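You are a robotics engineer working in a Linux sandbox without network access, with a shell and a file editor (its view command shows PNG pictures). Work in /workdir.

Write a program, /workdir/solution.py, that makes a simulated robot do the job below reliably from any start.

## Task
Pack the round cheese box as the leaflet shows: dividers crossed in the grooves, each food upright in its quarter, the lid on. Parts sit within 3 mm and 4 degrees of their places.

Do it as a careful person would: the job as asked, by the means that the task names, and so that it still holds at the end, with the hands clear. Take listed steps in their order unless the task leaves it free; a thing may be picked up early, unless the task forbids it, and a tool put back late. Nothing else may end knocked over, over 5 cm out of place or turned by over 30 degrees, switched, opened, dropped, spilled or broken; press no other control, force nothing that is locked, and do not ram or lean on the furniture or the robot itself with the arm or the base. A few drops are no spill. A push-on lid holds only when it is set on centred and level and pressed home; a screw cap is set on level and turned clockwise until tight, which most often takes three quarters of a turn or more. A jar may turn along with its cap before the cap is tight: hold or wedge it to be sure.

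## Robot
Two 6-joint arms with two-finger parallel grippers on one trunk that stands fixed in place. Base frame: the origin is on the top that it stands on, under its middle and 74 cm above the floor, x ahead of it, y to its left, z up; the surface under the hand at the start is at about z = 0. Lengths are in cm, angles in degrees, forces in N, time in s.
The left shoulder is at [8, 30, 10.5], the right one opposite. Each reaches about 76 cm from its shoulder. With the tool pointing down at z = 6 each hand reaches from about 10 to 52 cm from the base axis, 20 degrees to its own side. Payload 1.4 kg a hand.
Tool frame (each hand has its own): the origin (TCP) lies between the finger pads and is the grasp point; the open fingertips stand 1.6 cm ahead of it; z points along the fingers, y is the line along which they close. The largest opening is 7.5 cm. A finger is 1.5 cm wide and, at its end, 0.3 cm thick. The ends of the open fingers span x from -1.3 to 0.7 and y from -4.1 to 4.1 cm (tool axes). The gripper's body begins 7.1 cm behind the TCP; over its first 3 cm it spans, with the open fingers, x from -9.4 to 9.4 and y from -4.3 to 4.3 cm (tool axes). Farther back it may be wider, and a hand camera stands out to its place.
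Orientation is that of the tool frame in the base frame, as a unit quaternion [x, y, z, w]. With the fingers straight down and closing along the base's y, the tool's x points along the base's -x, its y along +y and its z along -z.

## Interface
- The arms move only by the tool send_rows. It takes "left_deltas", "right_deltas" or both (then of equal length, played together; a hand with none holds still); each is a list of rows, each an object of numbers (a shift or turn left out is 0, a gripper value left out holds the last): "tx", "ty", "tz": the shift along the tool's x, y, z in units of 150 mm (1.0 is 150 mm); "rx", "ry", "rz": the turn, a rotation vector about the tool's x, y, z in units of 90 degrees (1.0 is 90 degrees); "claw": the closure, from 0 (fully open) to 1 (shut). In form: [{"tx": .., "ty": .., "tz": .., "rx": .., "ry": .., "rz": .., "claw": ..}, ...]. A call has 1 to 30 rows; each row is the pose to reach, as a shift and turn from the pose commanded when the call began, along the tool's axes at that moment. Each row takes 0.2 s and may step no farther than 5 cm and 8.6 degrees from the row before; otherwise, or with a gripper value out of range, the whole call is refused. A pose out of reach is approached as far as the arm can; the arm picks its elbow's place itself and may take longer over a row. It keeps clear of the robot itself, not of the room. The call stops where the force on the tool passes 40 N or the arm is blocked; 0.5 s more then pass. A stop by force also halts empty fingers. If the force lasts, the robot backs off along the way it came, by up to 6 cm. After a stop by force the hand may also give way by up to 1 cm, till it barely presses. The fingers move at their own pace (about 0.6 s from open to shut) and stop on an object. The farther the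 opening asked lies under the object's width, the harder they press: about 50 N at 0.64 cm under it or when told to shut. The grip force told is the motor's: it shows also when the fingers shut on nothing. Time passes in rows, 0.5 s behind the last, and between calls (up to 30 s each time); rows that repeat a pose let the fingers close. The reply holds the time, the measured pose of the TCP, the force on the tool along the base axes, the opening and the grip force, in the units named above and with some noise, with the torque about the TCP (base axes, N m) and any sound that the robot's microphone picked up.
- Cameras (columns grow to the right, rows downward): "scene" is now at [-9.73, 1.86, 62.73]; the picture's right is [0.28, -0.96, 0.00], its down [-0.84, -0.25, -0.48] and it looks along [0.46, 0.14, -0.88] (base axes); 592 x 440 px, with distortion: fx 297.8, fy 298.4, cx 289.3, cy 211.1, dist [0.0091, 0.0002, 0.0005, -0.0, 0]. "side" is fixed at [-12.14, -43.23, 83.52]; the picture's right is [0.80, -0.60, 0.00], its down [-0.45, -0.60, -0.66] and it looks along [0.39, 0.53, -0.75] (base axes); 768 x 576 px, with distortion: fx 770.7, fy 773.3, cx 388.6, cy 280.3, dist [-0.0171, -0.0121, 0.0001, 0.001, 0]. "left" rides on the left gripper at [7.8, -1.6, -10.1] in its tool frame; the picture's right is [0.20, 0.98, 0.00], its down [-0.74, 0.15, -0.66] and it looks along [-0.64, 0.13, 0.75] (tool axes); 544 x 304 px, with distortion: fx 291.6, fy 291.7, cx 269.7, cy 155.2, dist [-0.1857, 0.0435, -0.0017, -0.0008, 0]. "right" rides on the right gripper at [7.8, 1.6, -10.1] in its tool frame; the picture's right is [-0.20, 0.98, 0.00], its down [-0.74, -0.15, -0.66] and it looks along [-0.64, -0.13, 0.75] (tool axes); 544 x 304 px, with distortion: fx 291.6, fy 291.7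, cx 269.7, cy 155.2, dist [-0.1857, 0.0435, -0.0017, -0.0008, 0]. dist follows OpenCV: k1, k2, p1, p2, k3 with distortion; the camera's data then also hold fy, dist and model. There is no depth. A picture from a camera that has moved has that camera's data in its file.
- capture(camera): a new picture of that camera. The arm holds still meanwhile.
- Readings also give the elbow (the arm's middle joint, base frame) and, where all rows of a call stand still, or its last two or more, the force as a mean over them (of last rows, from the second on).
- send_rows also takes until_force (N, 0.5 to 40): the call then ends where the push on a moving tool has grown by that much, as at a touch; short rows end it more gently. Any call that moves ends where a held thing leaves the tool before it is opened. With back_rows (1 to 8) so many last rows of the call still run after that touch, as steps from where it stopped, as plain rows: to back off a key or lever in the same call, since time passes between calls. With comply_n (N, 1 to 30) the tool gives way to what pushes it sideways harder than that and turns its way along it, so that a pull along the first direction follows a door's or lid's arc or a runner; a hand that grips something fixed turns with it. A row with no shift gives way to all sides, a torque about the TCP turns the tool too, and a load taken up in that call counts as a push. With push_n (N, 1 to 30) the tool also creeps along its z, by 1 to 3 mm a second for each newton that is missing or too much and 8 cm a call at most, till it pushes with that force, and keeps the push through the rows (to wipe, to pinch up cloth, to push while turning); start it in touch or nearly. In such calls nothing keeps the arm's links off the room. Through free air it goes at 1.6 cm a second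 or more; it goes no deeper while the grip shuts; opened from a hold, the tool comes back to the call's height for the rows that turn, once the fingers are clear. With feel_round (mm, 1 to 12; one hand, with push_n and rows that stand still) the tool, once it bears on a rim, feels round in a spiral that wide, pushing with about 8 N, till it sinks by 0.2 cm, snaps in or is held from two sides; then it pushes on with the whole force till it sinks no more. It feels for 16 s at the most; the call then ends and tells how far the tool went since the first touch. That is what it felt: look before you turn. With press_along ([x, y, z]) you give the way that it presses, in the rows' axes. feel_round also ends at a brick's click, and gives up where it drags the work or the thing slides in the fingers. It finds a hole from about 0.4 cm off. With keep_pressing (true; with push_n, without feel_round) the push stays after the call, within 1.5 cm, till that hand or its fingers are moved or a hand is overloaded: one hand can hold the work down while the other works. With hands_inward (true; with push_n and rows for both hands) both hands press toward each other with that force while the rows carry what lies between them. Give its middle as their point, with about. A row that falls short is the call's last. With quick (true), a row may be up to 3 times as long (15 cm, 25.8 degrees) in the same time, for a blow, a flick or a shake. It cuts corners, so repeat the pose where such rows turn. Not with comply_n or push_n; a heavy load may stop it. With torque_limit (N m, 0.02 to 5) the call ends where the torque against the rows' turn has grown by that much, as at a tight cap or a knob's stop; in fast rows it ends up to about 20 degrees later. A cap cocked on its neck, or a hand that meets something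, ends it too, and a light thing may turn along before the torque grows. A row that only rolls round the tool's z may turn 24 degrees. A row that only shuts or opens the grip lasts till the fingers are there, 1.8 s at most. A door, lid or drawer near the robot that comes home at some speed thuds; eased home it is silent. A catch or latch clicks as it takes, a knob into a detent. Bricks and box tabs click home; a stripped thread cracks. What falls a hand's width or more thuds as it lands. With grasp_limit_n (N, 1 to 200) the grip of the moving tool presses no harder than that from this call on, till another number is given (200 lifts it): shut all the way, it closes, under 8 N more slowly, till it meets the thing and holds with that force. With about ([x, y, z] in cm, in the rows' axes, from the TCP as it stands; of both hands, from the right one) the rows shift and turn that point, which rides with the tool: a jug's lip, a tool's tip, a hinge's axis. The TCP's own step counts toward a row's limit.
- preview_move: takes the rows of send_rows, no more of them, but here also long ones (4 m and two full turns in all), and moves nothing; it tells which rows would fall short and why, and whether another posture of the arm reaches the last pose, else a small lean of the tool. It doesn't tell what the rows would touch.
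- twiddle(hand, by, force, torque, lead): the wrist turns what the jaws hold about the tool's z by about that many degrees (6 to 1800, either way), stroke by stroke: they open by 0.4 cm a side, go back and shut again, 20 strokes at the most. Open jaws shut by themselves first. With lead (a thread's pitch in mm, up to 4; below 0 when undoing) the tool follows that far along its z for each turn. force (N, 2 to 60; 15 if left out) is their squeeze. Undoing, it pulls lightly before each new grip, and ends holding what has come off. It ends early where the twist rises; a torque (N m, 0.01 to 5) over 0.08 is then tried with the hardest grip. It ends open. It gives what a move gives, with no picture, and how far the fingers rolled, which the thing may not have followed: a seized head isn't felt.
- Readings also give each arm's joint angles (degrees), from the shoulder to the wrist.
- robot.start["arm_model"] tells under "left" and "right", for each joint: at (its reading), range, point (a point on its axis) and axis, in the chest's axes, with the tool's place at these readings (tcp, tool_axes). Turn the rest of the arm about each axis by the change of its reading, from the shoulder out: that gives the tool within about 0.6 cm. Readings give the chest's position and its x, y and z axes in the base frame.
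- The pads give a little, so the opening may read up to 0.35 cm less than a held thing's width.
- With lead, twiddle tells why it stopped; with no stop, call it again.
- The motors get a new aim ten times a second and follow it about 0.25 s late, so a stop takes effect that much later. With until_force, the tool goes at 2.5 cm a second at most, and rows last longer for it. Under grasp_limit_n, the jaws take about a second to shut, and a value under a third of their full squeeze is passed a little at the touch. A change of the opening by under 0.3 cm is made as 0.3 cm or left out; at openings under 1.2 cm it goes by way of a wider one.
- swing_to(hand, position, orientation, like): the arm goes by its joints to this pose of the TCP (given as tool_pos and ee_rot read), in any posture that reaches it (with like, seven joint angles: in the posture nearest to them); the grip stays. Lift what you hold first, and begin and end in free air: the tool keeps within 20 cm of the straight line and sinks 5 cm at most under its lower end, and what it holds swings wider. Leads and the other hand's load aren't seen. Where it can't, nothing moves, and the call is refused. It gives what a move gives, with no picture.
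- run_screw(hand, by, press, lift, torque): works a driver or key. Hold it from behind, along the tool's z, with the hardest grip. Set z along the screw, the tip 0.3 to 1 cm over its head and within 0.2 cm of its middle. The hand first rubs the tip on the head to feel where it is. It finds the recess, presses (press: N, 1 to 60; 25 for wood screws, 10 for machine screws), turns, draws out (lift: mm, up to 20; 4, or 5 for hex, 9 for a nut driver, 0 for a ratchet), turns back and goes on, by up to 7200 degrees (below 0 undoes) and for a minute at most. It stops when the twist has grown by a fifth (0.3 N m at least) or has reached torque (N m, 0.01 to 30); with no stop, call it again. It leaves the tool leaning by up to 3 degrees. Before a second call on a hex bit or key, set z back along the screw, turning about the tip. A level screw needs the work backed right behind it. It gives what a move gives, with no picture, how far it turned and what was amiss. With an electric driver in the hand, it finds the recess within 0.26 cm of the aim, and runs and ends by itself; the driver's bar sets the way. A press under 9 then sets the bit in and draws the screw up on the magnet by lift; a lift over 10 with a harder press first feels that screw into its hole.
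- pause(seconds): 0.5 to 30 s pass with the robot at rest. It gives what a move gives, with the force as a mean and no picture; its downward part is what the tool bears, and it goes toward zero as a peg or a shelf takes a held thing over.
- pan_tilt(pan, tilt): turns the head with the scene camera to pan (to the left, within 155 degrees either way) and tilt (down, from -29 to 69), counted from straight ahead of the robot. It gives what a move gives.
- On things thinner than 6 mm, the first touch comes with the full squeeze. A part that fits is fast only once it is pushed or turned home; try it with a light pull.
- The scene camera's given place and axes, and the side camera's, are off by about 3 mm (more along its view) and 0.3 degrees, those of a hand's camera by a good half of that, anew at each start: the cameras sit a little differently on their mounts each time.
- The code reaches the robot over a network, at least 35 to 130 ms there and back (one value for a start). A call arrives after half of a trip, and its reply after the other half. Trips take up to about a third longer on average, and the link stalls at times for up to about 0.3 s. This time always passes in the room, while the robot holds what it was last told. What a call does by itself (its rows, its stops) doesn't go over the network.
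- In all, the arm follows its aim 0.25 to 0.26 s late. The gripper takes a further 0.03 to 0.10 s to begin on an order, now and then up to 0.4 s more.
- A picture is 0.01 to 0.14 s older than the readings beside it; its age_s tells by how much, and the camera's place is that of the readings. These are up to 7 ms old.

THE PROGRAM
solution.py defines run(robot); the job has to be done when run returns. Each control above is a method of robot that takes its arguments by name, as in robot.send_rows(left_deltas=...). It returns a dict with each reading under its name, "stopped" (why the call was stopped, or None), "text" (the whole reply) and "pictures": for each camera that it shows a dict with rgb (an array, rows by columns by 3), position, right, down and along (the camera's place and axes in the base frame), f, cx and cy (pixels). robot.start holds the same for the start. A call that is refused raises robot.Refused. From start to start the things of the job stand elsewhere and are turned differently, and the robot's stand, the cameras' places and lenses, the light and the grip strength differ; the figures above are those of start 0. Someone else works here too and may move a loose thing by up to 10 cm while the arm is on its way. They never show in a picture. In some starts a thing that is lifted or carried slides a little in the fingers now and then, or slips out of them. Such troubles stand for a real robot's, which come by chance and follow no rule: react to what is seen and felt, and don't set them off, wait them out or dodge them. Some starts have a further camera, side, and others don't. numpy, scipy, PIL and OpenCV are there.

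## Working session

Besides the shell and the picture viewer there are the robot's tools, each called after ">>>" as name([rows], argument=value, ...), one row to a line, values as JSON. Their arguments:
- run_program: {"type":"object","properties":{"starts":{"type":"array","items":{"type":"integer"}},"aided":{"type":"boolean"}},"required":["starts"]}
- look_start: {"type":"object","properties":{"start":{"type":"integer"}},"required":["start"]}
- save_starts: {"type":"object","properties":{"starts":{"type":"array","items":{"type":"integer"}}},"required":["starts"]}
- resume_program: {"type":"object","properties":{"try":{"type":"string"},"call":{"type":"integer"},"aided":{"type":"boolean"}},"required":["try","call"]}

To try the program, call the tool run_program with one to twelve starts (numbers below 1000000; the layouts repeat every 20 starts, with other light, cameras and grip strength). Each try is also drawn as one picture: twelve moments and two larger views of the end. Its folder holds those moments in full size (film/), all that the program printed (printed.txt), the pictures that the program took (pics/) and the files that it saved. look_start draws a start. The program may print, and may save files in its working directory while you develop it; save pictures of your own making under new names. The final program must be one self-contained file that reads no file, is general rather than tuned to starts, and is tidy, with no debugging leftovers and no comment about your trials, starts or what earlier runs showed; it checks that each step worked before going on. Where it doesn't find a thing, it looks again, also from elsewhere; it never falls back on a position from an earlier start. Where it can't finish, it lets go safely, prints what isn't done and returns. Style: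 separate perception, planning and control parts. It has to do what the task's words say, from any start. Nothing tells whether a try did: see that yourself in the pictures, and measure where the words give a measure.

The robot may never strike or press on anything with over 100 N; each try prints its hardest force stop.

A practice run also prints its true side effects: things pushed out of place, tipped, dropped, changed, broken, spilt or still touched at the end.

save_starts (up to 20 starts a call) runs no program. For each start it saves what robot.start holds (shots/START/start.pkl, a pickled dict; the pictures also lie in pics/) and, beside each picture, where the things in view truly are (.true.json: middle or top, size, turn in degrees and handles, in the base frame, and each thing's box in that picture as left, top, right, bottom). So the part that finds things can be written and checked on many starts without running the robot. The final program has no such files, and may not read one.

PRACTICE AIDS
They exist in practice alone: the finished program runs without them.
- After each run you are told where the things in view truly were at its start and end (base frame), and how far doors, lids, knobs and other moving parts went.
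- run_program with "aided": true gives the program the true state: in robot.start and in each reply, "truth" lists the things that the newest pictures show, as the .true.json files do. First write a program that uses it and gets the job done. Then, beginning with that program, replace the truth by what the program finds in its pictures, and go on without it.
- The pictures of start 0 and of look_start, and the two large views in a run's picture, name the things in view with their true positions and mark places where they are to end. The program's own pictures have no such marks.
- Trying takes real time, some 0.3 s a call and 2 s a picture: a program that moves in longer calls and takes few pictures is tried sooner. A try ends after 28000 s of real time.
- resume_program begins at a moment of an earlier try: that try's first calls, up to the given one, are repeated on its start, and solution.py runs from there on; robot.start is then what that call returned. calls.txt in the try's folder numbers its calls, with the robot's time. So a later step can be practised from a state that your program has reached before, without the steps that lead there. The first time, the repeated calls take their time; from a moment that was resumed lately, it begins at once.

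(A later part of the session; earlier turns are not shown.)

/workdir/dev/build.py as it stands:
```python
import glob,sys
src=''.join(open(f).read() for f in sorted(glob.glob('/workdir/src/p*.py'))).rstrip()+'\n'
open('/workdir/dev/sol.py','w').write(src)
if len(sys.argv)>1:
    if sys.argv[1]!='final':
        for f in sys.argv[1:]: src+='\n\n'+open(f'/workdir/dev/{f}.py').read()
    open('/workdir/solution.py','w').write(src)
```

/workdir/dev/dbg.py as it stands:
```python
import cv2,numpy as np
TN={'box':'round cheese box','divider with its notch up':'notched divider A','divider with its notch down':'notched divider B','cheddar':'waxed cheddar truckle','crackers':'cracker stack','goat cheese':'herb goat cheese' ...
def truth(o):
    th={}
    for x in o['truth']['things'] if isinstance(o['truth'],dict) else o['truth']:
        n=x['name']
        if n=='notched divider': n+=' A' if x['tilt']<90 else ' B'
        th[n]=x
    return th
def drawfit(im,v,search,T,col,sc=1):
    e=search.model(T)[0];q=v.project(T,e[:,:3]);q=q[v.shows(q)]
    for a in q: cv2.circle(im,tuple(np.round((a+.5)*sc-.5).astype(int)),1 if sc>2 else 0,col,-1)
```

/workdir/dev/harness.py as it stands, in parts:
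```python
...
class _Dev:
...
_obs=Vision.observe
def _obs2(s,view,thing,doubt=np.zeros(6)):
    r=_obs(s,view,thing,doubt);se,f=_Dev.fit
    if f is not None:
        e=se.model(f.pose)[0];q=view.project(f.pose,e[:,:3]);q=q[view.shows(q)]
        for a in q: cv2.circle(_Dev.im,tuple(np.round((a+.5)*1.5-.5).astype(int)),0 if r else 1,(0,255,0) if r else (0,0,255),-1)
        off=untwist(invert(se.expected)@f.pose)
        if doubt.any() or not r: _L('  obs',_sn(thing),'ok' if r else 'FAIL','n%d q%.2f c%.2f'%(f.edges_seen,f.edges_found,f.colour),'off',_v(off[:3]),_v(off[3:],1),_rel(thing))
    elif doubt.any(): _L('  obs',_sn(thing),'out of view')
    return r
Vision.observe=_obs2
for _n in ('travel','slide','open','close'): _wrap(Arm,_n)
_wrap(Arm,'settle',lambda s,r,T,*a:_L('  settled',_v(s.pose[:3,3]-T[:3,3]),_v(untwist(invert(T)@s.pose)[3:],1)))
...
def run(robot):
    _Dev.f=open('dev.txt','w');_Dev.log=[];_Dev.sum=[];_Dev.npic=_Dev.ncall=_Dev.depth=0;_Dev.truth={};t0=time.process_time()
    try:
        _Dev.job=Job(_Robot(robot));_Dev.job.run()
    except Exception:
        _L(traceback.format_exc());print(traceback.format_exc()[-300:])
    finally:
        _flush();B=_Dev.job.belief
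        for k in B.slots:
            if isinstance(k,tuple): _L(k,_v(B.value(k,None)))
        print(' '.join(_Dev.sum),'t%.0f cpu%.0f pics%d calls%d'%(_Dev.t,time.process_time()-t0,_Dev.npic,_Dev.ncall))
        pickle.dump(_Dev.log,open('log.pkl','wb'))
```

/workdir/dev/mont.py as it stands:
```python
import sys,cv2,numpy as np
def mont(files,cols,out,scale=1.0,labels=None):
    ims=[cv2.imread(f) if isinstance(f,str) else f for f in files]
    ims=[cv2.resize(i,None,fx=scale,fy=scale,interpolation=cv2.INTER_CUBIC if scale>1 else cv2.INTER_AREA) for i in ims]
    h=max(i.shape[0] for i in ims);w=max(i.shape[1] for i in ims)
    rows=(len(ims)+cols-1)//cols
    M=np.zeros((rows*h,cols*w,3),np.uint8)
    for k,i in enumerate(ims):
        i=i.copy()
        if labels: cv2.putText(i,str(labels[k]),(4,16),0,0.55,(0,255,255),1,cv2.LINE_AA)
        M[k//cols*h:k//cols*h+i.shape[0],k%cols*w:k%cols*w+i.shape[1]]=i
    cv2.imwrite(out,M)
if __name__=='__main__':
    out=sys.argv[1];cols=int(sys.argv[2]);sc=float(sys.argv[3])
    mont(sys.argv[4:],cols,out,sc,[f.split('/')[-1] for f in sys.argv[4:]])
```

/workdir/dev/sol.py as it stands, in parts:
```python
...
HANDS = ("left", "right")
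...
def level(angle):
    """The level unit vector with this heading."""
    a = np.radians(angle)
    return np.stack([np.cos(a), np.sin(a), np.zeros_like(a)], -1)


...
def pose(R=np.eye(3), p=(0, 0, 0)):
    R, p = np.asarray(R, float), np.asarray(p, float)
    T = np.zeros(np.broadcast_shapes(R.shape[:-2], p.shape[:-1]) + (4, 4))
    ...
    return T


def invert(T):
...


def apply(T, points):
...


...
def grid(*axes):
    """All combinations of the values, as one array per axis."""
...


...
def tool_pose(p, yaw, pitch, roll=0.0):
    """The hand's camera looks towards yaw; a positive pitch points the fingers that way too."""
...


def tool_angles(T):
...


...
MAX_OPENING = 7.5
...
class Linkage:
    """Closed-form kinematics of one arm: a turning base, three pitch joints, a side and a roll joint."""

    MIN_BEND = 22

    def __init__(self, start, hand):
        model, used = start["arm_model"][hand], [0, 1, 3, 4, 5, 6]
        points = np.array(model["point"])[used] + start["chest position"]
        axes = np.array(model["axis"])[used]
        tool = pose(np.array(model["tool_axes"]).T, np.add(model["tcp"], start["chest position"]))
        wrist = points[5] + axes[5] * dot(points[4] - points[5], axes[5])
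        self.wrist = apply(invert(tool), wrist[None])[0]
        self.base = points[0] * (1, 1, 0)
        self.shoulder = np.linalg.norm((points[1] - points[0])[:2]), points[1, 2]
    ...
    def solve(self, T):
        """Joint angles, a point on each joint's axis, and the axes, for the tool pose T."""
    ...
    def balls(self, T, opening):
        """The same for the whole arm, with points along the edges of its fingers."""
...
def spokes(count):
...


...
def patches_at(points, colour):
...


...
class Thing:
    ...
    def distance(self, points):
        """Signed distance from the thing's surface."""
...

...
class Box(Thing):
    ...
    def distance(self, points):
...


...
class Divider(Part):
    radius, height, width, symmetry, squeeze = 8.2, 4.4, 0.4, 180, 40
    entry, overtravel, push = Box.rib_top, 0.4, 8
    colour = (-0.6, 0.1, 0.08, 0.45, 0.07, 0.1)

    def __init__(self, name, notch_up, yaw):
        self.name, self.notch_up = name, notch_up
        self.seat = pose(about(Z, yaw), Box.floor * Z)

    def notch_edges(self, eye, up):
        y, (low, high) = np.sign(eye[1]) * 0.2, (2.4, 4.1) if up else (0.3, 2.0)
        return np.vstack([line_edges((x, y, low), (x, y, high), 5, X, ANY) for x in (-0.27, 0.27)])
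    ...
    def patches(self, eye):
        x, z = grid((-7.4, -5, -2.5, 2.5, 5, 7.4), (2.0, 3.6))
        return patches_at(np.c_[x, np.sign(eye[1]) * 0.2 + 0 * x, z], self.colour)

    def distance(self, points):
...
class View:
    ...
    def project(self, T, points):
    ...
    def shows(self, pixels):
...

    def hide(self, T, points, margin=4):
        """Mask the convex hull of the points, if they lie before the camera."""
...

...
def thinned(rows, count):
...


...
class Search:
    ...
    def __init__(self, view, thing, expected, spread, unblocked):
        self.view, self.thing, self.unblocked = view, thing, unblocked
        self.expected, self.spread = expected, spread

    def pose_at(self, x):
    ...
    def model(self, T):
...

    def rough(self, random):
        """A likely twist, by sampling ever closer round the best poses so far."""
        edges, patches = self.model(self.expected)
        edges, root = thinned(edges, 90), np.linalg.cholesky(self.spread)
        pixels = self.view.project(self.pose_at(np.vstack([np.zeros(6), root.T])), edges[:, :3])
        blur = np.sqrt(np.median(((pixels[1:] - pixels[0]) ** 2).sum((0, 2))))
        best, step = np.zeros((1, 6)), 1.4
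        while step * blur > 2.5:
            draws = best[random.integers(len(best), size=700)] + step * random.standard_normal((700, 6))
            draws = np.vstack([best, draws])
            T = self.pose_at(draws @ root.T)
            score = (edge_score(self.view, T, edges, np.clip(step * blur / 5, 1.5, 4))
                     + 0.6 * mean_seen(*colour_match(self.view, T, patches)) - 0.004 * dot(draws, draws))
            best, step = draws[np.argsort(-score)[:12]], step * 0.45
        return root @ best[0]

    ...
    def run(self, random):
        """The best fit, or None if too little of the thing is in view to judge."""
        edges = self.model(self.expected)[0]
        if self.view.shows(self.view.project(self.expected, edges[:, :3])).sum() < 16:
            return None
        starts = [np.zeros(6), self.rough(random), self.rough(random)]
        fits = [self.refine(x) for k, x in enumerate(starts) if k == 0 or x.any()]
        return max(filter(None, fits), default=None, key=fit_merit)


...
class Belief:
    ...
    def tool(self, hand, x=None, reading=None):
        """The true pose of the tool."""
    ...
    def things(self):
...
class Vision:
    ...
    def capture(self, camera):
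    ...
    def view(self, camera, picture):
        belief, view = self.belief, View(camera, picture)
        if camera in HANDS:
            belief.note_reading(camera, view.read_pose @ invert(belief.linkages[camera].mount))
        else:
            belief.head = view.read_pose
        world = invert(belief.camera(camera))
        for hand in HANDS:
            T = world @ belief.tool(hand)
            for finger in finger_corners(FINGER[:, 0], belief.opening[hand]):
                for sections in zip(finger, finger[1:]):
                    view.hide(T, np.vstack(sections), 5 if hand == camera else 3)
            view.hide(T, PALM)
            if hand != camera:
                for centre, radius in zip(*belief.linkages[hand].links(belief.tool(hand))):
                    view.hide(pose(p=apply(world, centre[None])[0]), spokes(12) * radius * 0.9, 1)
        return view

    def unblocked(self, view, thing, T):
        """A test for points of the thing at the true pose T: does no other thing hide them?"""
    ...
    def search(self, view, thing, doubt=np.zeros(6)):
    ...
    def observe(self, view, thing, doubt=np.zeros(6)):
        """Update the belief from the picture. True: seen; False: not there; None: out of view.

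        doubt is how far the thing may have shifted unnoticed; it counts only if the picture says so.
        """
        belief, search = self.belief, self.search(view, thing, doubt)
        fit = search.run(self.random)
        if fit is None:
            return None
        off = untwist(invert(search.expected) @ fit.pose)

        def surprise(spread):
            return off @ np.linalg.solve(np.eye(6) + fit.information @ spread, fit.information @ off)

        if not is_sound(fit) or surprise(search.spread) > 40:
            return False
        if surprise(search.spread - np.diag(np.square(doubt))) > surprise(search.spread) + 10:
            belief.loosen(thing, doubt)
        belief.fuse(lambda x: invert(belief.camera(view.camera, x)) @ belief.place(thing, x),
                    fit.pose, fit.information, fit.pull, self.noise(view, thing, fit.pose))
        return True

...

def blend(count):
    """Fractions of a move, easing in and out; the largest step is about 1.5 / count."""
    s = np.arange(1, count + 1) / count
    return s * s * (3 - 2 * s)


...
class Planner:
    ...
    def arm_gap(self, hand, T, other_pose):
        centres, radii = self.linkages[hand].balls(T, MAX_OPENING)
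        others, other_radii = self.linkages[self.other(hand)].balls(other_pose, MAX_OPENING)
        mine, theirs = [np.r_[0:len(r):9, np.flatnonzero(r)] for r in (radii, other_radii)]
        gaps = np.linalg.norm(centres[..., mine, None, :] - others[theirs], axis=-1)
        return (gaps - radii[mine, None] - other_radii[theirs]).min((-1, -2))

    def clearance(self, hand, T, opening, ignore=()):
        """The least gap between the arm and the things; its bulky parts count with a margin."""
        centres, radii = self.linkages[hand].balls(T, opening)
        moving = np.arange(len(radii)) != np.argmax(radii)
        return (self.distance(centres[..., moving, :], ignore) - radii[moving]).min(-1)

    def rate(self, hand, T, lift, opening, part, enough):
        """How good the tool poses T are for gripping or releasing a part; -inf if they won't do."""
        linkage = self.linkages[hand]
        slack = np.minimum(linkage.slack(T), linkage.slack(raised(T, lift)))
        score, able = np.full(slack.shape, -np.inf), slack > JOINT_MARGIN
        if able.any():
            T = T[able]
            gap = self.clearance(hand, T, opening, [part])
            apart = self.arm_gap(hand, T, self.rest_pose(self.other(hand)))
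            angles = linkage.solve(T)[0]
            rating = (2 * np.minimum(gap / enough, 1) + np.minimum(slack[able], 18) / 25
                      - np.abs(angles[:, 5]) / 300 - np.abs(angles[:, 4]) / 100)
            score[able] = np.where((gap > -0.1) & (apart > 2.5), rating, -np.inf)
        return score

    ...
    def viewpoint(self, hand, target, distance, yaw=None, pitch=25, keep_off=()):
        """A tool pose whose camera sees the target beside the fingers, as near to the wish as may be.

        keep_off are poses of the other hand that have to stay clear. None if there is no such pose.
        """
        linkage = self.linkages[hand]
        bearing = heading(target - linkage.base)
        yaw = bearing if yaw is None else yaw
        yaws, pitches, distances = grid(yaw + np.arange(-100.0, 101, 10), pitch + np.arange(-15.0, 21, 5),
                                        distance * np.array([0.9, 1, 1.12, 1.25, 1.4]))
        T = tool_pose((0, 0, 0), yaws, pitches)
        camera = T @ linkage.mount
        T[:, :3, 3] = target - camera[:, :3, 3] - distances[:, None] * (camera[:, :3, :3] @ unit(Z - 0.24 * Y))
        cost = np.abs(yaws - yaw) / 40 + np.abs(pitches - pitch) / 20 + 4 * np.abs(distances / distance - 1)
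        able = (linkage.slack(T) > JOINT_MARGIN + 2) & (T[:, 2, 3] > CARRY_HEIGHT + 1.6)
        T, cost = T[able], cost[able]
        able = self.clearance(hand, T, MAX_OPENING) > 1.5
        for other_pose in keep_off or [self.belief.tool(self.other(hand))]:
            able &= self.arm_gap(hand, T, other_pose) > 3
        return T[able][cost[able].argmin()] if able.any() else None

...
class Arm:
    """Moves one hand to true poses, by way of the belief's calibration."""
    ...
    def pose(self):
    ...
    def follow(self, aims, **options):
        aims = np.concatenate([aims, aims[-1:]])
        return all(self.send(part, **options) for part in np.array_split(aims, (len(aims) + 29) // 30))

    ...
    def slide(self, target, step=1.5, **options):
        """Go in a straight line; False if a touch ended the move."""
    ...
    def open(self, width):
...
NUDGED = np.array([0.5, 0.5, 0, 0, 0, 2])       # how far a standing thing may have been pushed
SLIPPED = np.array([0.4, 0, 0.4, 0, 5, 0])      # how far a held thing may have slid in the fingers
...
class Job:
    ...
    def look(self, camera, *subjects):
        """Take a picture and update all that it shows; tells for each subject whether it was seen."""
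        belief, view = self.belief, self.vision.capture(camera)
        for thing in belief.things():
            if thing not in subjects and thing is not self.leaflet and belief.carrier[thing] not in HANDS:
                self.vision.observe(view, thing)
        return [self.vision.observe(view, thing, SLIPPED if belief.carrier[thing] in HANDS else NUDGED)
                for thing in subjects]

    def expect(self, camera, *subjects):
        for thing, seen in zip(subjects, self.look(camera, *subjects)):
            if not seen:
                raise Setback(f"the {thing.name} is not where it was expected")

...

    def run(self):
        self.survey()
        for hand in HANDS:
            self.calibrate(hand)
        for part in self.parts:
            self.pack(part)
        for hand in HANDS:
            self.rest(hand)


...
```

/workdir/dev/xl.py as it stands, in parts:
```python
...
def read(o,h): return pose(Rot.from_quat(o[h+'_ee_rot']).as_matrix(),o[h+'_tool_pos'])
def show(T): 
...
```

View /workdir/runs/007_start12/film.png

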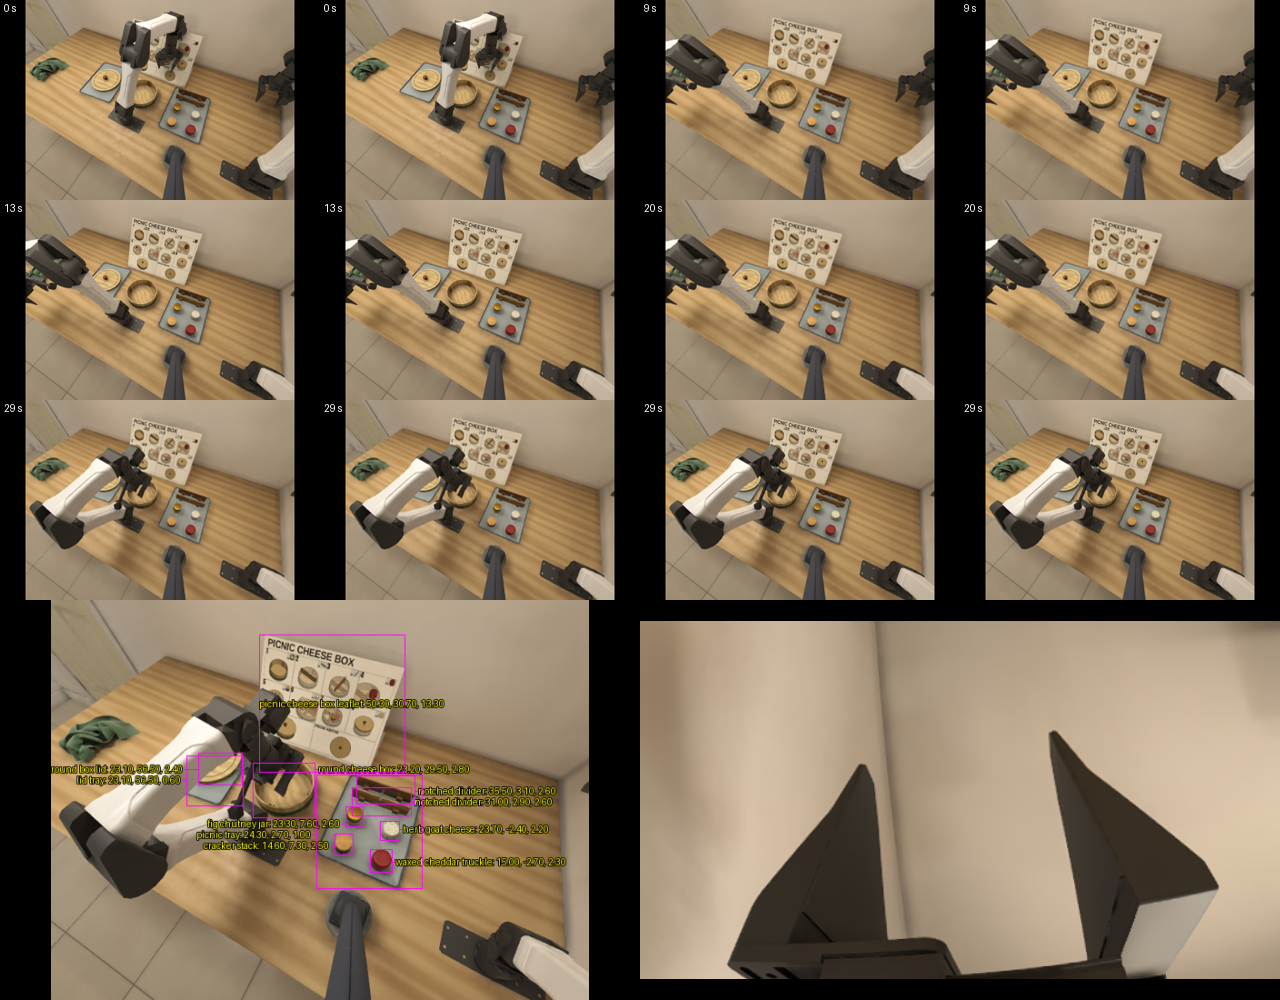

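View /workdir/runs/007_start12/v002.jpg

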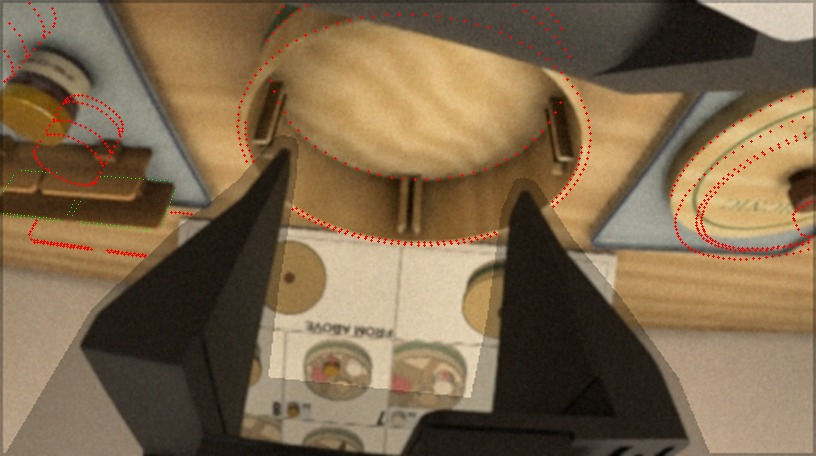

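```bash
cd /workdir/dev; cat > ed.py <<'E'
class F:
    def __init__(s,n):
        import glob
        s.p=glob.glob(f'/workdir/src/p{n}*.py')[0] if isinstance(n,int) else n;s.s=open(s.p).read()
    def rep(s,a,b):
        assert s.s.count(a)==1,(a,s.s.count(a));s.s=s.s.replace(a,b);s.save();return s
    def between(s,a,b,new):
        assert s.s.count(a)==1,(a,s.s.count(a))
        i=s.s.index(a);j=s.s.index(b,i+1) if b else len(s.s);s.s=s.s[:i]+new+s.s[j:];s.save();return s
    def save(s): open(s.p,'w').write(s.s)
E
python - <<'E'
from ed import F
f=F(1)
f.rep('''    MIN_BEND = 22
''','''    MIN_BEND = 22
    UPPER_ARM, WHOLE_ARM, HAND = slice(0, 6), slice(0, -4), slice(-3, None)  # parts of the chain of links
''')
f=F(2)
f.rep('''            if hand != camera:
                for centre, radius in zip(*belief.linkages[hand].links(belief.tool(hand))):
                    view.hide(pose(p=apply(world, centre[None])[0]), spokes(12) * radius * 0.9, 1)
''','''            centres, radii = belief.linkages[hand].links(belief.tool(hand))
            shown = Linkage.WHOLE_ARM if hand == camera else slice(None)
            for centre, radius in zip(apply(world, centres)[shown], radii[shown]):
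                view.hide(pose(p=centre), spokes(12) * radius * 0.9, 1)
''')
f.between('''    def rough(self, random):''','''        best, step = np.zeros((1, 6)), 1.4''','''    def rough(self, random):
        """A likely twist, by sampling ever closer round the best poses so far."""
        edges, patches = self.model(self.expected)
        edges, root, blur = thinned(edges, 90), self.root, self.blur
''')
f.rep('''        self.expected, self.spread = expected, spread
''','''        self.expected, self.spread, self.root = expected, spread, np.linalg.cholesky(spread)
        points = thing.edges(invert(expected)[:3, 3])[:, :3]
        pixels = view.project(self.pose_at(np.vstack([np.zeros(6), self.root.T])), points)
        self.in_view = view.shows(pixels[0])
        self.in_view[self.in_view] = unblocked(points[self.in_view])
        self.blur = np.sqrt(np.median(((pixels[1:] - pixels[0]) ** 2).sum((0, 2))))  # in pixels
''')
f.rep('''        edges = self.model(self.expected)[0]
        if self.view.shows(self.view.project(self.expected, edges[:, :3])).sum() < 16:
            return None
''','''        if self.in_view.sum() < 16 or (self.blur > 12 and self.in_view.mean() < 0.3):
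            return None
''')
f.rep('''        fit = search.run(self.random)
        if fit is None:
            return None
        off''','''        in_passing = not doubt.any() and search.blur > 5
        fit = None if in_passing and search.in_view.mean() < 0.75 else search.run(self.random)
        if fit is None:
            return None
        off''')
f=F(3)
f.between('''    def clearance(self''','''    def rate(''','''    def clearance(self, hand, T, opening, ignore=()):
        """The least gap from the arm to the things, and from the hand to its own upper arm."""
        centres, radii = self.linkages[hand].balls(T, opening)
        moving = np.arange(len(radii)) != np.argmax(radii)
        to_things = (self.distance(centres[..., moving, :], ignore) - radii[moving]).min(-1)
        links, sizes = self.linkages[hand].links(T)
        to_itself = ball_gap(links[..., Linkage.HAND, :], sizes[Linkage.HAND],
                             links[..., Linkage.UPPER_ARM, :], sizes[Linkage.UPPER_ARM])
        return np.minimum(to_things, to_itself + 0.5)

''')
f.rep('''        gaps = np.linalg.norm(centres[..., mine, None, :] - others[theirs], axis=-1)
        return (gaps - radii[mine, None] - other_radii[theirs]).min((-1, -2))
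''','''        return ball_gap(centres[..., mine, :], radii[mine], others[theirs], other_radii[theirs])
''')
f.rep('''def blend(count):''','''def ball_gap(centres, radii, other_centres, other_radii):
    gaps = np.linalg.norm(centres[..., :, None, :] - other_centres[..., None, :, :], axis=-1)
    return (gaps - radii[:, None] - other_radii).min((-1, -2))


def blend(count):''')
f.rep('''        able = self.clearance(hand, T, MAX_OPENING) > 1.5
''','''        links, sizes = linkage.links(T)
        share = np.linspace(0.1, 1, 7)
        sight = (T @ linkage.mount)[:, None, :3, 3] * (1 - share[:, None]) + np.outer(share, target)
        able = ((self.clearance(hand, T, MAX_OPENING) > 1.5)
                & (ball_gap(sight, share * distance / 4, links[:, Linkage.UPPER_ARM], sizes[Linkage.UPPER_ARM]) > 0))
''')
f=F(5)
f.between('''        belief, view = self.belief, self.vision.capture(camera)''','''    def expect(''','''        belief, view, seen = self.belief, self.vision.capture(camera), {}
        others = [thing for thing in belief.things()
                  if thing not in (*subjects, self.leaflet) and belief.carrier[thing] not in HANDS]
        for thing in sorted([*others, *subjects], key=lambda thing: thing is not self.box):
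            doubt = SLIPPED if belief.carrier[thing] in HANDS else NUDGED
            seen[thing] = self.vision.observe(view, thing, doubt * (thing in subjects))
        return [seen[thing] for thing in subjects]

''')
f.rep('''    def run(self):
''','''    def run(self):
        for arm in self.arms.values():
            yaw = tool_angles(arm.pose)[0]
            arm.slide(tool_pose(arm.pose[:3, 3] - 14 * level(yaw) + 2 * Z, yaw, 10), 3)
''')
f=F('/workdir/dev/harness.py')
f.rep('''    r=_obs(s,view,thing,doubt);''','''    _Dev.fit=(None,None);r=_obs(s,view,thing,doubt);''')
E
python build.py harness; python t5.py | grep -E "^(7|12|13|19) "
```

```text
7  | L -92>79 p15 o2.6 d2.1 c2.14 s4.6 | L -92>-11 p20 o2.6 d2.1 c0.88 s4.8 | L -69>-55 p15 o0.4 d1.3 c0.24 s4.3 | L -54>33 p10 o0.4 d1.3 c0.49 s5.4 | L -54>-56 p25 o-0.4 d1.3 c0.40 s4.6 | L -39>33 p20 o-0.4 d1.3 c0.55 s5.4 | L 48>3 p20 o0.0 d1.7 c1.64 s5.4
12  | L -88>-85 p15 o2.6 d2.1 c2.14 s4.5 | L -88>4 p15 o2.6 d2.1 c1.13 s5.0 | L -73>-40 p15 o0.4 d1.3 c0.24 s4.4 | L -65>49 p10 o0.4 d1.3 c0.49 s5.3 | L -58>-40 p25 o-0.4 d1.3 c0.40 s4.6 | L -50>49 p20 o-0.4 d1.3 c0.55 s4.9 | L 58>-2 p15 o0.0 d1.7 c0.71 s5.4
13  | L -105>-84 p20 o2.6 d2.1 c2.09 s4.6 | L -105>5 p25 o2.6 d2.1 c0.64 s4.4 | L -90>-39 p15 o0.4 d1.3 c0.24 s4.5 | L -75>50 p10 o0.4 d1.3 c0.49 s5.1 | R 52>88 p30 o-0.4 d1.3 c0.17 s3.9 | R 59>50 p25 o-0.4 d1.7 c0.55 s5.5 | L 40>-31 p20 o0.0 d1.7 c0.63 s5.4
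19  | L -91>84 p15 o2.6 d2.1 c2.14 s4.4 | L -91>-5 p20 o2.6 d2.1 c0.88 s4.9 | L -61>-50 p15 o0.4 d1.3 c0.24 s4.3 | L -53>39 p10 o0.4 d1.3 c0.49 s5.4 | L -53>-50 p25 o-0.4 d1.3 c0.40 s4.6 | L -38>39 p25 o-0.4 d1.7 c0.55 s5.2 | L 52>-5 p20 o0.0 d1.7 c1.02 s5.4
```

>>> run_program(starts=[12], aided=true)

```text
start 12: the program ran to its end; ended at 160 s after 74 calls; force stops 0; side effects: none; picture: runs/008_start12/film.png
truly, at the start (base frame, cm): round cheese box middle [23.2, 29.5, 2.8], turned -85.0 degrees; notched divider middle [31.0, 2.9, 2.6], turned -88.0 degrees; notched divider middle [35.5, 3.1, 2.6], turned -88.0 degrees; waxed cheddar truckle middle [15.0, -2.7, 2.3], turned -88.0 degrees; cracker stack middle [14.6, 7.3, 2.5], turned -88.0 degrees; herb goat cheese middle [23.7, -2.4, 2.2], turned -88.0 degrees; fig chutney jar middle [23.3, 7.6, 2.6], turned -88.0 degrees; round box lid middle [23.1, 56.5, 2.4], turned -84.0 degrees; picnic cheese box leaflet middle [49.1, 30.0, 13.3], turned -90.0 degrees; picnic tray middle [24.3, 2.7, 1.0], turned -88.0 degrees; lid tray middle [23.1, 56.5, 0.6], turned -84.0 degrees
truly, at the end (base frame, cm): round cheese box middle [23.2, 29.5, 2.8], turned -85.0 degrees; notched divider middle [23.3, 29.6, 2.7], turned -85.0 degrees; notched divider middle [35.5, 3.1, 2.6], turned -88.0 degrees; waxed cheddar truckle middle [15.0, -2.7, 2.3], turned -88.0 degrees; cracker stack middle [14.6, 7.3, 2.5], turned -88.0 degrees; herb goat cheese middle [23.7, -2.4, 2.2], turned -88.0 degrees; fig chutney jar middle [23.3, 7.6, 2.6], turned -88.0 degrees; round box lid middle [23.1, 56.5, 2.4], turned -84.0 degrees; picnic tray middle [24.3, 2.7, 1.0], turned -88.0 degrees;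 picnic cheese box leaflet middle [49.1, 30.0, 13.3], turned -90.0 degrees
t159 setback: the divider with its notch down is not where it was expected
^^^^^^^^^^
  File "solution.py", line 1411, in pick
    self.expect(hand, part)
    ~~~~~~~~~~~^^^^^^^^^^^^
  File "solution.py", line 1346, in expect
    raise Setback(f"the {thing.name} is not where it was expected")
<run_path>.Setback: the divider with its notch down is not where it was expected

A 0.15/0.1 t159 cpu16 pics17 calls74
```

```bash
cd /workdir; grep -v "^(" runs/008_start12/dev.txt | grep -v "> slide\|> open\|> travel\|^  File\|^    [a-z_ ].*self\.\|~~" | cut -c1-190 | sed -n '8,135p'; cd dev; cat > mv.py <<'E'
import sys
from mont import mont
run=sys.argv[1];ids=[]
for a in sys.argv[4:]:
    ids+=list(range(int(a.split('-')[0]),int(a.split('-')[-1])+1))
mont(['/workdir/runs/%s/v%03d.jpg'%(run,i) for i in ids],int(sys.argv[2]),'/workdir/dev/m0.png',float(sys.argv[3]),ids)
E
python mv.py 008_start12 3 0.66 2 5 8-17
```

```text
> calibrate left
  #7 t25 l 3 rows  0.0 rd [-6.34 68.37 16.02]y108.1 p21.7 r0.2 F [2 -2 -1] w 7.49 0.0  
  #8 t29 l 19 rows   rd [23.73 49.27 14.66]y56.0 p17.3 r-0.2 F [4 3 3] w 7.49 0.1  
  #9 t34 l 19 rows   rd [18.69 27.76 13.75]y7.7 p13.1 r-0.4 F [0 1 1] w 7.49 0.0  
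 PIC 2 left #10
   obs box ok n187 q0.71 c0.88 off [-0.03 0.41 -0.43] [1.1 -1.0 0.6] est [23.54 29.22 2.80] tilt0.0 yaw-52.1 TRUE [23.2 29.5 2.8] yaw-85.0
  #11 t37 l 10 rows   rd [20.24 25.40 12.13]y41.8 p16.4 r-2.7 F [0 1 -0] w 7.49 0.0  
 PIC 3 left #12
   obs box ok n267 q0.83 c0.92 off [-0.21 -0.56 0.14] [0.0 -0.3 -1.7] est [23.00 29.43 2.80] tilt0.0 yaw-86.1 TRUE [23.2 29.5 2.8] yaw-85.0
  #13 t43 l 20 rows   rd [18.79 33.23 10.32]y-39.2 p25.3 r0.8 F [1 0 3] w 7.49 0.1  
 PIC 4 left #14
   obs box ok n281 q0.88 c0.80 off [-0.31 0.18 0.29] [1.0 -0.1 0.2] est [23.09 29.47 2.80] tilt0.0 yaw-86.1 TRUE [23.2 29.5 2.8] yaw-85.0
   obs crackers FAIL n38 q0.32 c0.06 off [0.06 -0.12 -0.02] [0.3 0.1 -0.0] est [21.62 -10.22 2.43] tilt0.0 err [0.21 0.20 -0.07] tilt0
> calibrate right
  #15 t47 l 17 rows   rd [19.18 54.93 12.76]y38.8 p24.3 r-0.3 F [-2 -4 -3] w 7.49 0.0  
  #16 t51 l 17 rows   rd [-8.15 69.45 15.34]y110.3 p23.7 r-1.1 F [1 -2 -1] w 7.49 0.1  
  #17 t53 r 3 rows  0.0 rd [30.03 -30.03 30.51]y0.0 p50.6 r0.0 F [1 0 -1] w 7.49 0.1  
  #18 t57 r 17 rows   rd [35.39 -4.89 21.19]y39.6 p41.7 r0.2 F [1 2 1] w 7.49 0.0  
  #19 t60 r 16 rows   rd [19.76 19.45 13.71]y73.2 p34.4 r0.3 F [-0 -0 0] w 7.49 0.1  
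 PIC 5 right #20
   obs box ok n351 q0.89 c0.82 off [-1.00 -1.94 -0.25] [-2.7 2.2 -0.4] est [23.46 29.45 2.80] tilt0.0 yaw-85.1 TRUE [23.2 29.5 2.8] yaw-85.0
  #21 t64 r 9 rows   rd [23.55 22.31 10.96]y102.6 p39.1 r1.4 F [-2 -4 -1] w 7.49 0.1  
 PIC 6 right #22
   obs box ok n347 q0.87 c0.84 off [0.08 0.35 -0.08] [-0.0 0.4 -0.4] est [23.48 29.46 2.80] tilt0.0 yaw-85.3 TRUE [23.2 29.5 2.8] yaw-85.0
  #23 t67 r 13 rows   rd [16.68 23.71 11.22]y49.6 p36.8 r6.1 F [-1 -2 -1] w 7.49 0.1  
 PIC 7 right #24
   obs box ok n328 q0.92 c0.78 off [0.06 -0.08 0.10] [0.1 -0.0 0.0] est [23.47 29.45 2.80] tilt0.0 yaw-85.2 TRUE [23.2 29.5 2.8] yaw-85.0
> pack A
  #25 t72 r 18 rows   rd [36.29 -5.67 21.15]y22.3 p44.8 r5.4 F [-1 0 -1] w 7.49 0.0  
  #26 t76 r 18 rows   rd [30.08 -29.43 30.73]y-2.8 p52.2 r5.0 F [0 1 -2] w 7.49 0.0  
 > pick A left [2.19 0.00 3.85]y0.0 p15.0 r0.0
   #27 t78 l 3 rows  0.0 rd [-8.23 69.44 15.35]y110.4 p23.5 r-0.7 F [-0 -2 -1] w 7.49 0.1  
   #28 t83 l 24 rows   rd [33.53 45.69 12.24]y10.0 p20.2 r0.2 F [2 2 1] w 7.49 0.1  
   #29 t89 l 24 rows   rd [30.51 5.56 9.80]y-85.1 p17.2 r1.5 F [-1 2 -2] w 7.49 0.0  
  PIC 8 left #30
    obs A ok n122 q0.83 c0.40 off [0.08 0.00 -0.01] [-0.1 -0.0 -0.1] est [27.32 5.60 2.62] tilt0.1 yaw-2.8 err [0.17 0.02 -0.00] tilt0
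   #31 t91 l 3 rows  0.6799999999999999 rd [30.47 5.44 9.80]y-85.2 p17.4 r1.5 F [-0 0 0] w 2.42 0.0  
   #32 t93 l 5 rows   rd [30.35 0.01 8.69]y-85.8 p17.6 r0.7 F [-1 2 -0] w 2.42 0.1  
   #33 t94 l 3 rows   rd [30.50 -0.39 7.63]y-85.3 p18.0 r0.7 F [1 0 1] w 2.42 0.0  
  PIC 9 left #34
    obs A ok n86 q0.77 c0.30 off [-0.22 -0.00 -0.01] [-0.0 -0.0 0.0] est [27.26 5.61 2.61] tilt0.1 yaw-2.8 err [0.11 0.03 -0.01] tilt0
  > settle [31.43 0.55 7.04]y-88.0 p15.0 r-0.0 0.08
    #35 t96 l 2 rows   rd [30.30 -0.22 7.22]y-85.2 p17.6 r0.2 F [2 -2 0] w 2.42 0.1  
    #36 t96 l 2 rows   rd [30.23 -0.04 6.98]y-85.2 p17.2 r0.0 F [1 -0 0] w 2.42 0.1  
    #37 t98 l 2 rows   rd [30.44 -0.06 6.99]y-85.0 p17.4 r0.2 F [-4 3 -1] w 2.42 0.0  
    #38 t99 l 2 rows   rd [30.26 -0.04 7.02]y-85.3 p17.1 r0.1 F [-0 -0 0] w 2.42 0.0  
    #39 t100 l 2 rows   rd [30.39 -0.17 7.20]y-85.4 p17.6 r0.6 F [1 -1 0] w 2.42 0.0  
    settled [0.01 -0.06 -0.00] [-0.2 -0.1 0.1]
   #40 t102 l 7 rows   rd [30.56 -0.22 4.87]y-85.4 p17.9 r0.7 F [-2 2 -1] w 2.42 0.0  
  > settle [31.43 0.55 4.24]y-88.0 p15.0 r-0.0 0.1
    #41 t103 l 2 rows   rd [30.35 -0.11 4.38]y-85.6 p17.5 r0.4 F [-2 2 -1] w 2.42 0.0  
    settled [-0.05 -0.01 -0.02] [0.2 -0.0 0.3]
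  > close 40
   #42 t105 l 7 rows {'grasp_limit_n': 40} 1.0 rd [30.31 -0.07 4.32]y-85.7 p17.5 r0.2 F [-1 2 -0] w 0.31 37.1  
   #43 t106 l 2 rows   rd [30.32 -0.07 4.32]y-85.7 p17.5 r0.2 F [-2 2 0] w 0.31 37.3  
   #44 t109 l 8 rows   rd [30.26 0.03 10.42]y-85.6 p16.8 r-0.1 F [0 0 -1] w 0.31 36.7  
  PIC 10 left #45
    obs A ok n40 q0.97 cnan off [-0.08 0.05 -0.00] [-0.1 -0.3 -0.1] est [27.05 5.58 8.68] tilt0.9 yaw-3.2 err [0.11 0.08 -0.04] tilt1
 > place_fitting A left [2.19 0.00 3.85]y0.0 p15.0 r0.0
   #46 t115 l 24 rows   rd [23.33 27.25 10.78]y-82.7 p16.1 r1.4 F [1 -1 1] w 0.31 37.0  
  > watcher A left [2.19 0.00 3.85]y0.0 p15.0 r0.0
    #47 t116 r 3 rows  0.0 rd [30.06 -29.44 30.81]y-3.0 p52.3 r5.0 F [0 0 -0] w 7.49 0.1  
    #48 t120 r 16 rows   rd [30.92 -4.05 23.69]y29.2 p44.6 r4.9 F [1 -1 1] w 7.49 0.1  
    #49 t124 r 15 rows   rd [11.45 15.98 18.07]y54.8 p38.7 r6.0 F [-0 -4 -1] w 7.49 0.1  
  > settle [23.70 27.24 10.79]y-85.3 p14.9 r0.1 0.15
    settled [0.10 -0.06 0.02] [0.1 -0.3 -0.0]
  PIC 11 left #50
    obs box ok n232 q0.91 c0.88 off [-0.07 0.05 0.08] [0.1 -0.1 0.1] est [23.52 29.44 2.81] tilt0.1 yaw-85.3 TRUE [23.2 29.5 2.8] yaw-85.0
    obs A ok n40 q0.87 cnan off [-0.00 0.01 0.06] [-0.1 -0.1 -0.0] est [0.12 0.11 9.14] tilt0.4 yaw0.0 err [0.02 0.02 0.04] tilt0
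  PIC 12 right #51
    obs box ok n278 q0.93 c0.83 off [-0.01 0.04 0.06] [0.1 0.0 0.0] est [23.54 29.43 2.81] tilt0.1 yaw-85.2 TRUE [23.2 29.5 2.8] yaw-85.0
    obs A ok n117 q0.77 c0.86 off [-0.06 0.03 0.04] [-0.0 -0.2 -0.1] est [0.08 0.12 9.18] tilt0.5 yaw0.0 err [-0.02 0.02 0.08] tilt0
  > settle [23.72 27.22 10.74]y-85.2 p14.7 r0.2
    #52 t126 l 2 rows   rd [23.09 27.33 10.70]y-82.7 p15.6 r1.5 F [1 1 1] w 0.31 37.2  
    #53 t127 l 2 rows   rd [23.12 27.32 10.67]y-82.7 p15.6 r1.5 F [-1 1 -1] w 0.31 36.7  
    #54 t128 l 2 rows   rd [23.20 27.32 10.73]y-82.9 p15.6 r1.6 F [0 1 -2] w 0.31 37.0  
    settled [-0.04 -0.02 -0.00] [0.1 -0.0 0.2]
  > settle [23.72 27.22 9.04]y-85.2 p14.7 r0.2 0.15
    #55 t129 l 3 rows   rd [23.38 27.35 9.25]y-82.7 p15.7 r2.0 F [1 -0 1] w 0.31 37.2  
    #56 t130 l 2 rows   rd [23.23 27.32 8.91]y-82.7 p15.6 r2.0 F [-0 -0 -0] w 0.31 37.0  
    settled [0.00 -0.01 -0.12] [-0.3 -0.0 0.0]
  PIC 13 left #57
    obs box ok n240 q0.95 c0.86 off [0.03 0.00 0.04] [-0.0 -0.0 -0.0] est [23.55 29.41 2.81] tilt0.1 yaw-85.2 TRUE [23.2 29.5 2.8] yaw-85.0
    obs A ok n40 q0.97 cnan off [-0.02 0.00 0.00] [-0.1 -0.0 -0.0] est [-0.06 0.04 7.36] tilt0.3 yaw0.1 err [0.05 0.03 0.06] tilt0
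  PIC 14 right #58
    obs box ok n271 q0.90 c0.83 off [0.02 0.01 -0.00] [-0.0 0.1 0.0] est [23.55 29.40 2.81] tilt0.1 yaw-85.2 TRUE [23.2 29.5 2.8] yaw-85.0
    obs A ok n117 q0.85 c0.78 off [-0.03 0.02 0.01] [0.0 -0.0 -0.0] est [-0.07 0.05 7.36] tilt0.3 yaw0.1 err [0.04 0.03 0.06] tilt0
  > settle [23.73 27.19 9.04]y-85.2 p14.7 r0.1
    #59 t133 l 2 rows   rd [23.13 27.23 8.88]y-82.6 p15.4 r1.1 F [-2 1 -2] w 0.31 37.4  
    #60 t134 l 2 rows   rd [23.12 27.31 9.00]y-82.7 p15.6 r1.4 F [-0 -1 -1] w 0.31 37.0  
    #61 t135 l 2 rows   rd [23.16 27.26 9.05]y-82.7 p15.5 r1.5 F [-1 1 -2] w 0.31 37.0  
    #62 t136 l 2 rows   rd [23.21 27.34 9.08]y-82.9 p15.6 r1.8 F [1 -1 1] w 0.31 37.2  
    #63 t137 l 2 rows   rd [23.36 27.30 9.04]y-82.9 p15.7 r2.1 F [0 -1 0] w 0.31 37.1  
    #64 t138 l 2 rows   rd [23.26 27.30 9.07]y-82.9 p15.6 r1.8 F [-1 -0 -1] w 0.31 37.4  
    settled [0.03 0.00 0.04] [-0.1 0.0 0.1]
   #65 t142 l 17 rows {'until_force': 8}  rd [23.26 27.35 4.29]y-82.9 p15.7 r2.1 F [0 1 3] w 0.31 37.1  
  PIC 15 right #66
    obs box ok n233 q0.87 c0.82 off [0.02 0.05 -0.00] [-0.0 0.1 0.1] est [23.55 29.40 2.81] tilt0.1 yaw-85.2 TRUE [23.2 29.5 2.8] yaw-85.0
    obs A ok n72 q0.89 c0.64 off [0.15 0.00 -0.07] [0.0 -0.1 0.0] est [0.01 0.08 2.73] tilt0.4 yaw-0.1 err [0.11 0.07 0.03] tilt1
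  > let_go A box
    #67 t144 l 3 rows  0.7866666666666666 rd [23.13 27.38 4.00]y-82.9 p15.7 r1.7 F [0 0 -0] w 1.63 0.2  
    #68 t146 l 6 rows   rd [23.17 27.29 8.59]y-82.6 p15.6 r1.3 F [-1 1 -1] w 1.63 0.0  
  PIC 16 right #69
    obs box ok n317 q0.87 c0.81 off [0.00 0.04 0.01] [-0.0 -0.0 0.0] est [23.55 29.40 2.81] tilt0.1 yaw-85.2 TRUE [23.2 29.5 2.8] yaw-85.0
    obs A ok n101 q0.84 c0.63 off [0.12 -0.02 0.01] [-0.2 0.1 0.1] est [0.07 0.10 2.71] tilt0.1 yaw0.0 err [0.16 -0.01 0.01] tilt0
PACKED A [0.15 0.11] est [0.07 0.10 2.71] tilt0.1 yaw0.0 err [0.16 -0.01 0.01] tilt0
> pack B
  #70 t151 r 16 rows   rd [32.78 -8.68 25.38]y22.8 p46.2 r5.4 F [0 2 2] w 7.49 0.1  
  #71 t154 r 15 rows   rd [30.08 -29.52 30.81]y-3.0 p52.2 r5.0 F [0 1 -2] w 7.49 0.1  
 > pick B left [2.19 0.00 3.85]y0.0 p15.0 r0.0
   #72 t156 l 3 rows  0.0 rd [23.23 27.27 8.77]y-82.5 p15.6 r1.4 F [-1 0 -0] w 7.49 0.1  
   #73 t159 l 14 rows   rd [34.70 5.90 9.82]y-85.6 p17.4 r1.2 F [-1 2 0] w 7.49 0.1  
  PIC 17 left #74
    obs B FAIL n124 q0.83 c0.29 off [0.06 -0.04 0.00] [-0.0 0.0 0.0] est [27.46 10.06 2.61] tilt0.1 yaw-2.8 err [0.13 0.01 -0.02] tilt180
  SETBACK the divider with its notch down is not where it was expected
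Traceback (most recent call last):
<run_path>.Setback: the divider with its notch down is not where it was expected
```

View /workdir/dev/m0.png

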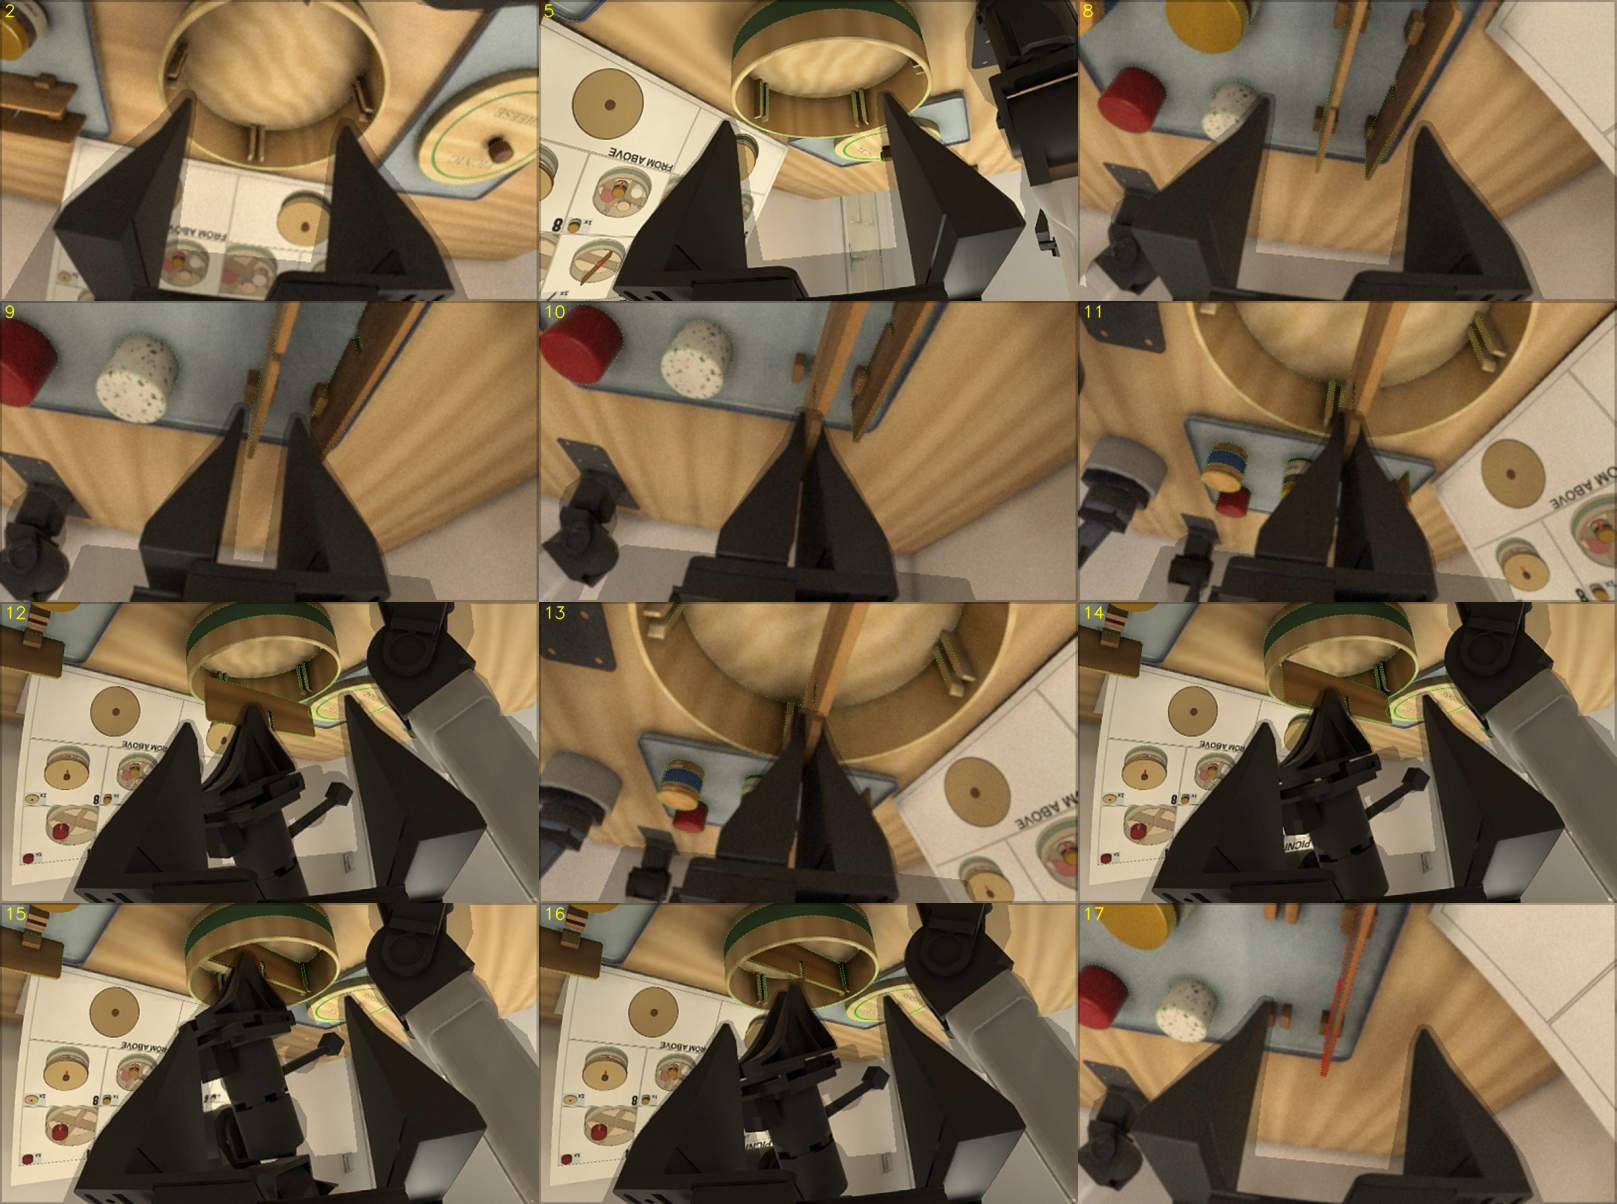

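```bash
cd /workdir/dev; python - <<'E'
from ed import F
f=F(1)
f.rep('''        x, z = grid((-7.4, -5, -2.5, 2.5, 5, 7.4), (2.0, 3.6))
        return patches_at(np.c_[x, np.sign(eye[1]) * 0.2 + 0 * x, z], self.colour)
''','''        x, z = grid((-7.4, -5, -2.5, 2.5, 5, 7.4), (2.2, 3.6))
        return patches_at(np.c_[x, 0 * x, z], self.colour)
''')
f.rep('''colour = (-0.6, 0.1, 0.08, 0.45, 0.07, 0.1)''','''colour = (-0.5, 0.1, 0.09, 0.55, 0.07, 0.1)''')
f=F(4)
f.rep('''        aims = np.concatenate([aims, aims[-1:]])''','''        aims = np.concatenate([aims, aims[-1:], aims[-1:]])''')
f=F('/workdir/dev/harness.py')
f.rep('''for _n in ('travel',''','''_send=Arm.send
def _send2(s,aims,claw=None,**k):
    L=s.belief.linkages[s.hand];q=lambda T:L.solve(T)[0];a0,r0=q(s.aim),q(s.belief.reading[s.hand]);r=_send(s,aims,claw,**k)
    _Dev.joint.append((s.hand,len(aims),claw,k,a0,r0,q(s.aim),q(s.belief.reading[s.hand]),q(aims)));return r
Arm.send=_send2
for _n in ('travel',''')
f.rep('''_Dev.sum=[];''','''_Dev.sum=[];_Dev.joint=[];''')
f.rep('''        pickle.dump(_Dev.log,''','''        pickle.dump(_Dev.joint,open('joint.pkl','wb'));pickle.dump(_Dev.log,''')
f.rep("print(traceback.format_exc()[-300:])","print(traceback.format_exc()[-120:])")
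E
python build.py harness; cat > show.sh <<'E'
#!/bin/bash
# show.sh run from-pattern [lines]
grep -v "^(" /workdir/runs/$1/dev.txt | grep -v "> slide\|> open\|> travel\|> close\|^  File\|^    [a-z_ ].*self\.\|~~" | awk "/$2/{p=1} p" | cut -c1-185 | head -${3:-100}
E
chmod +x show.sh
```

```text
(no output)
```

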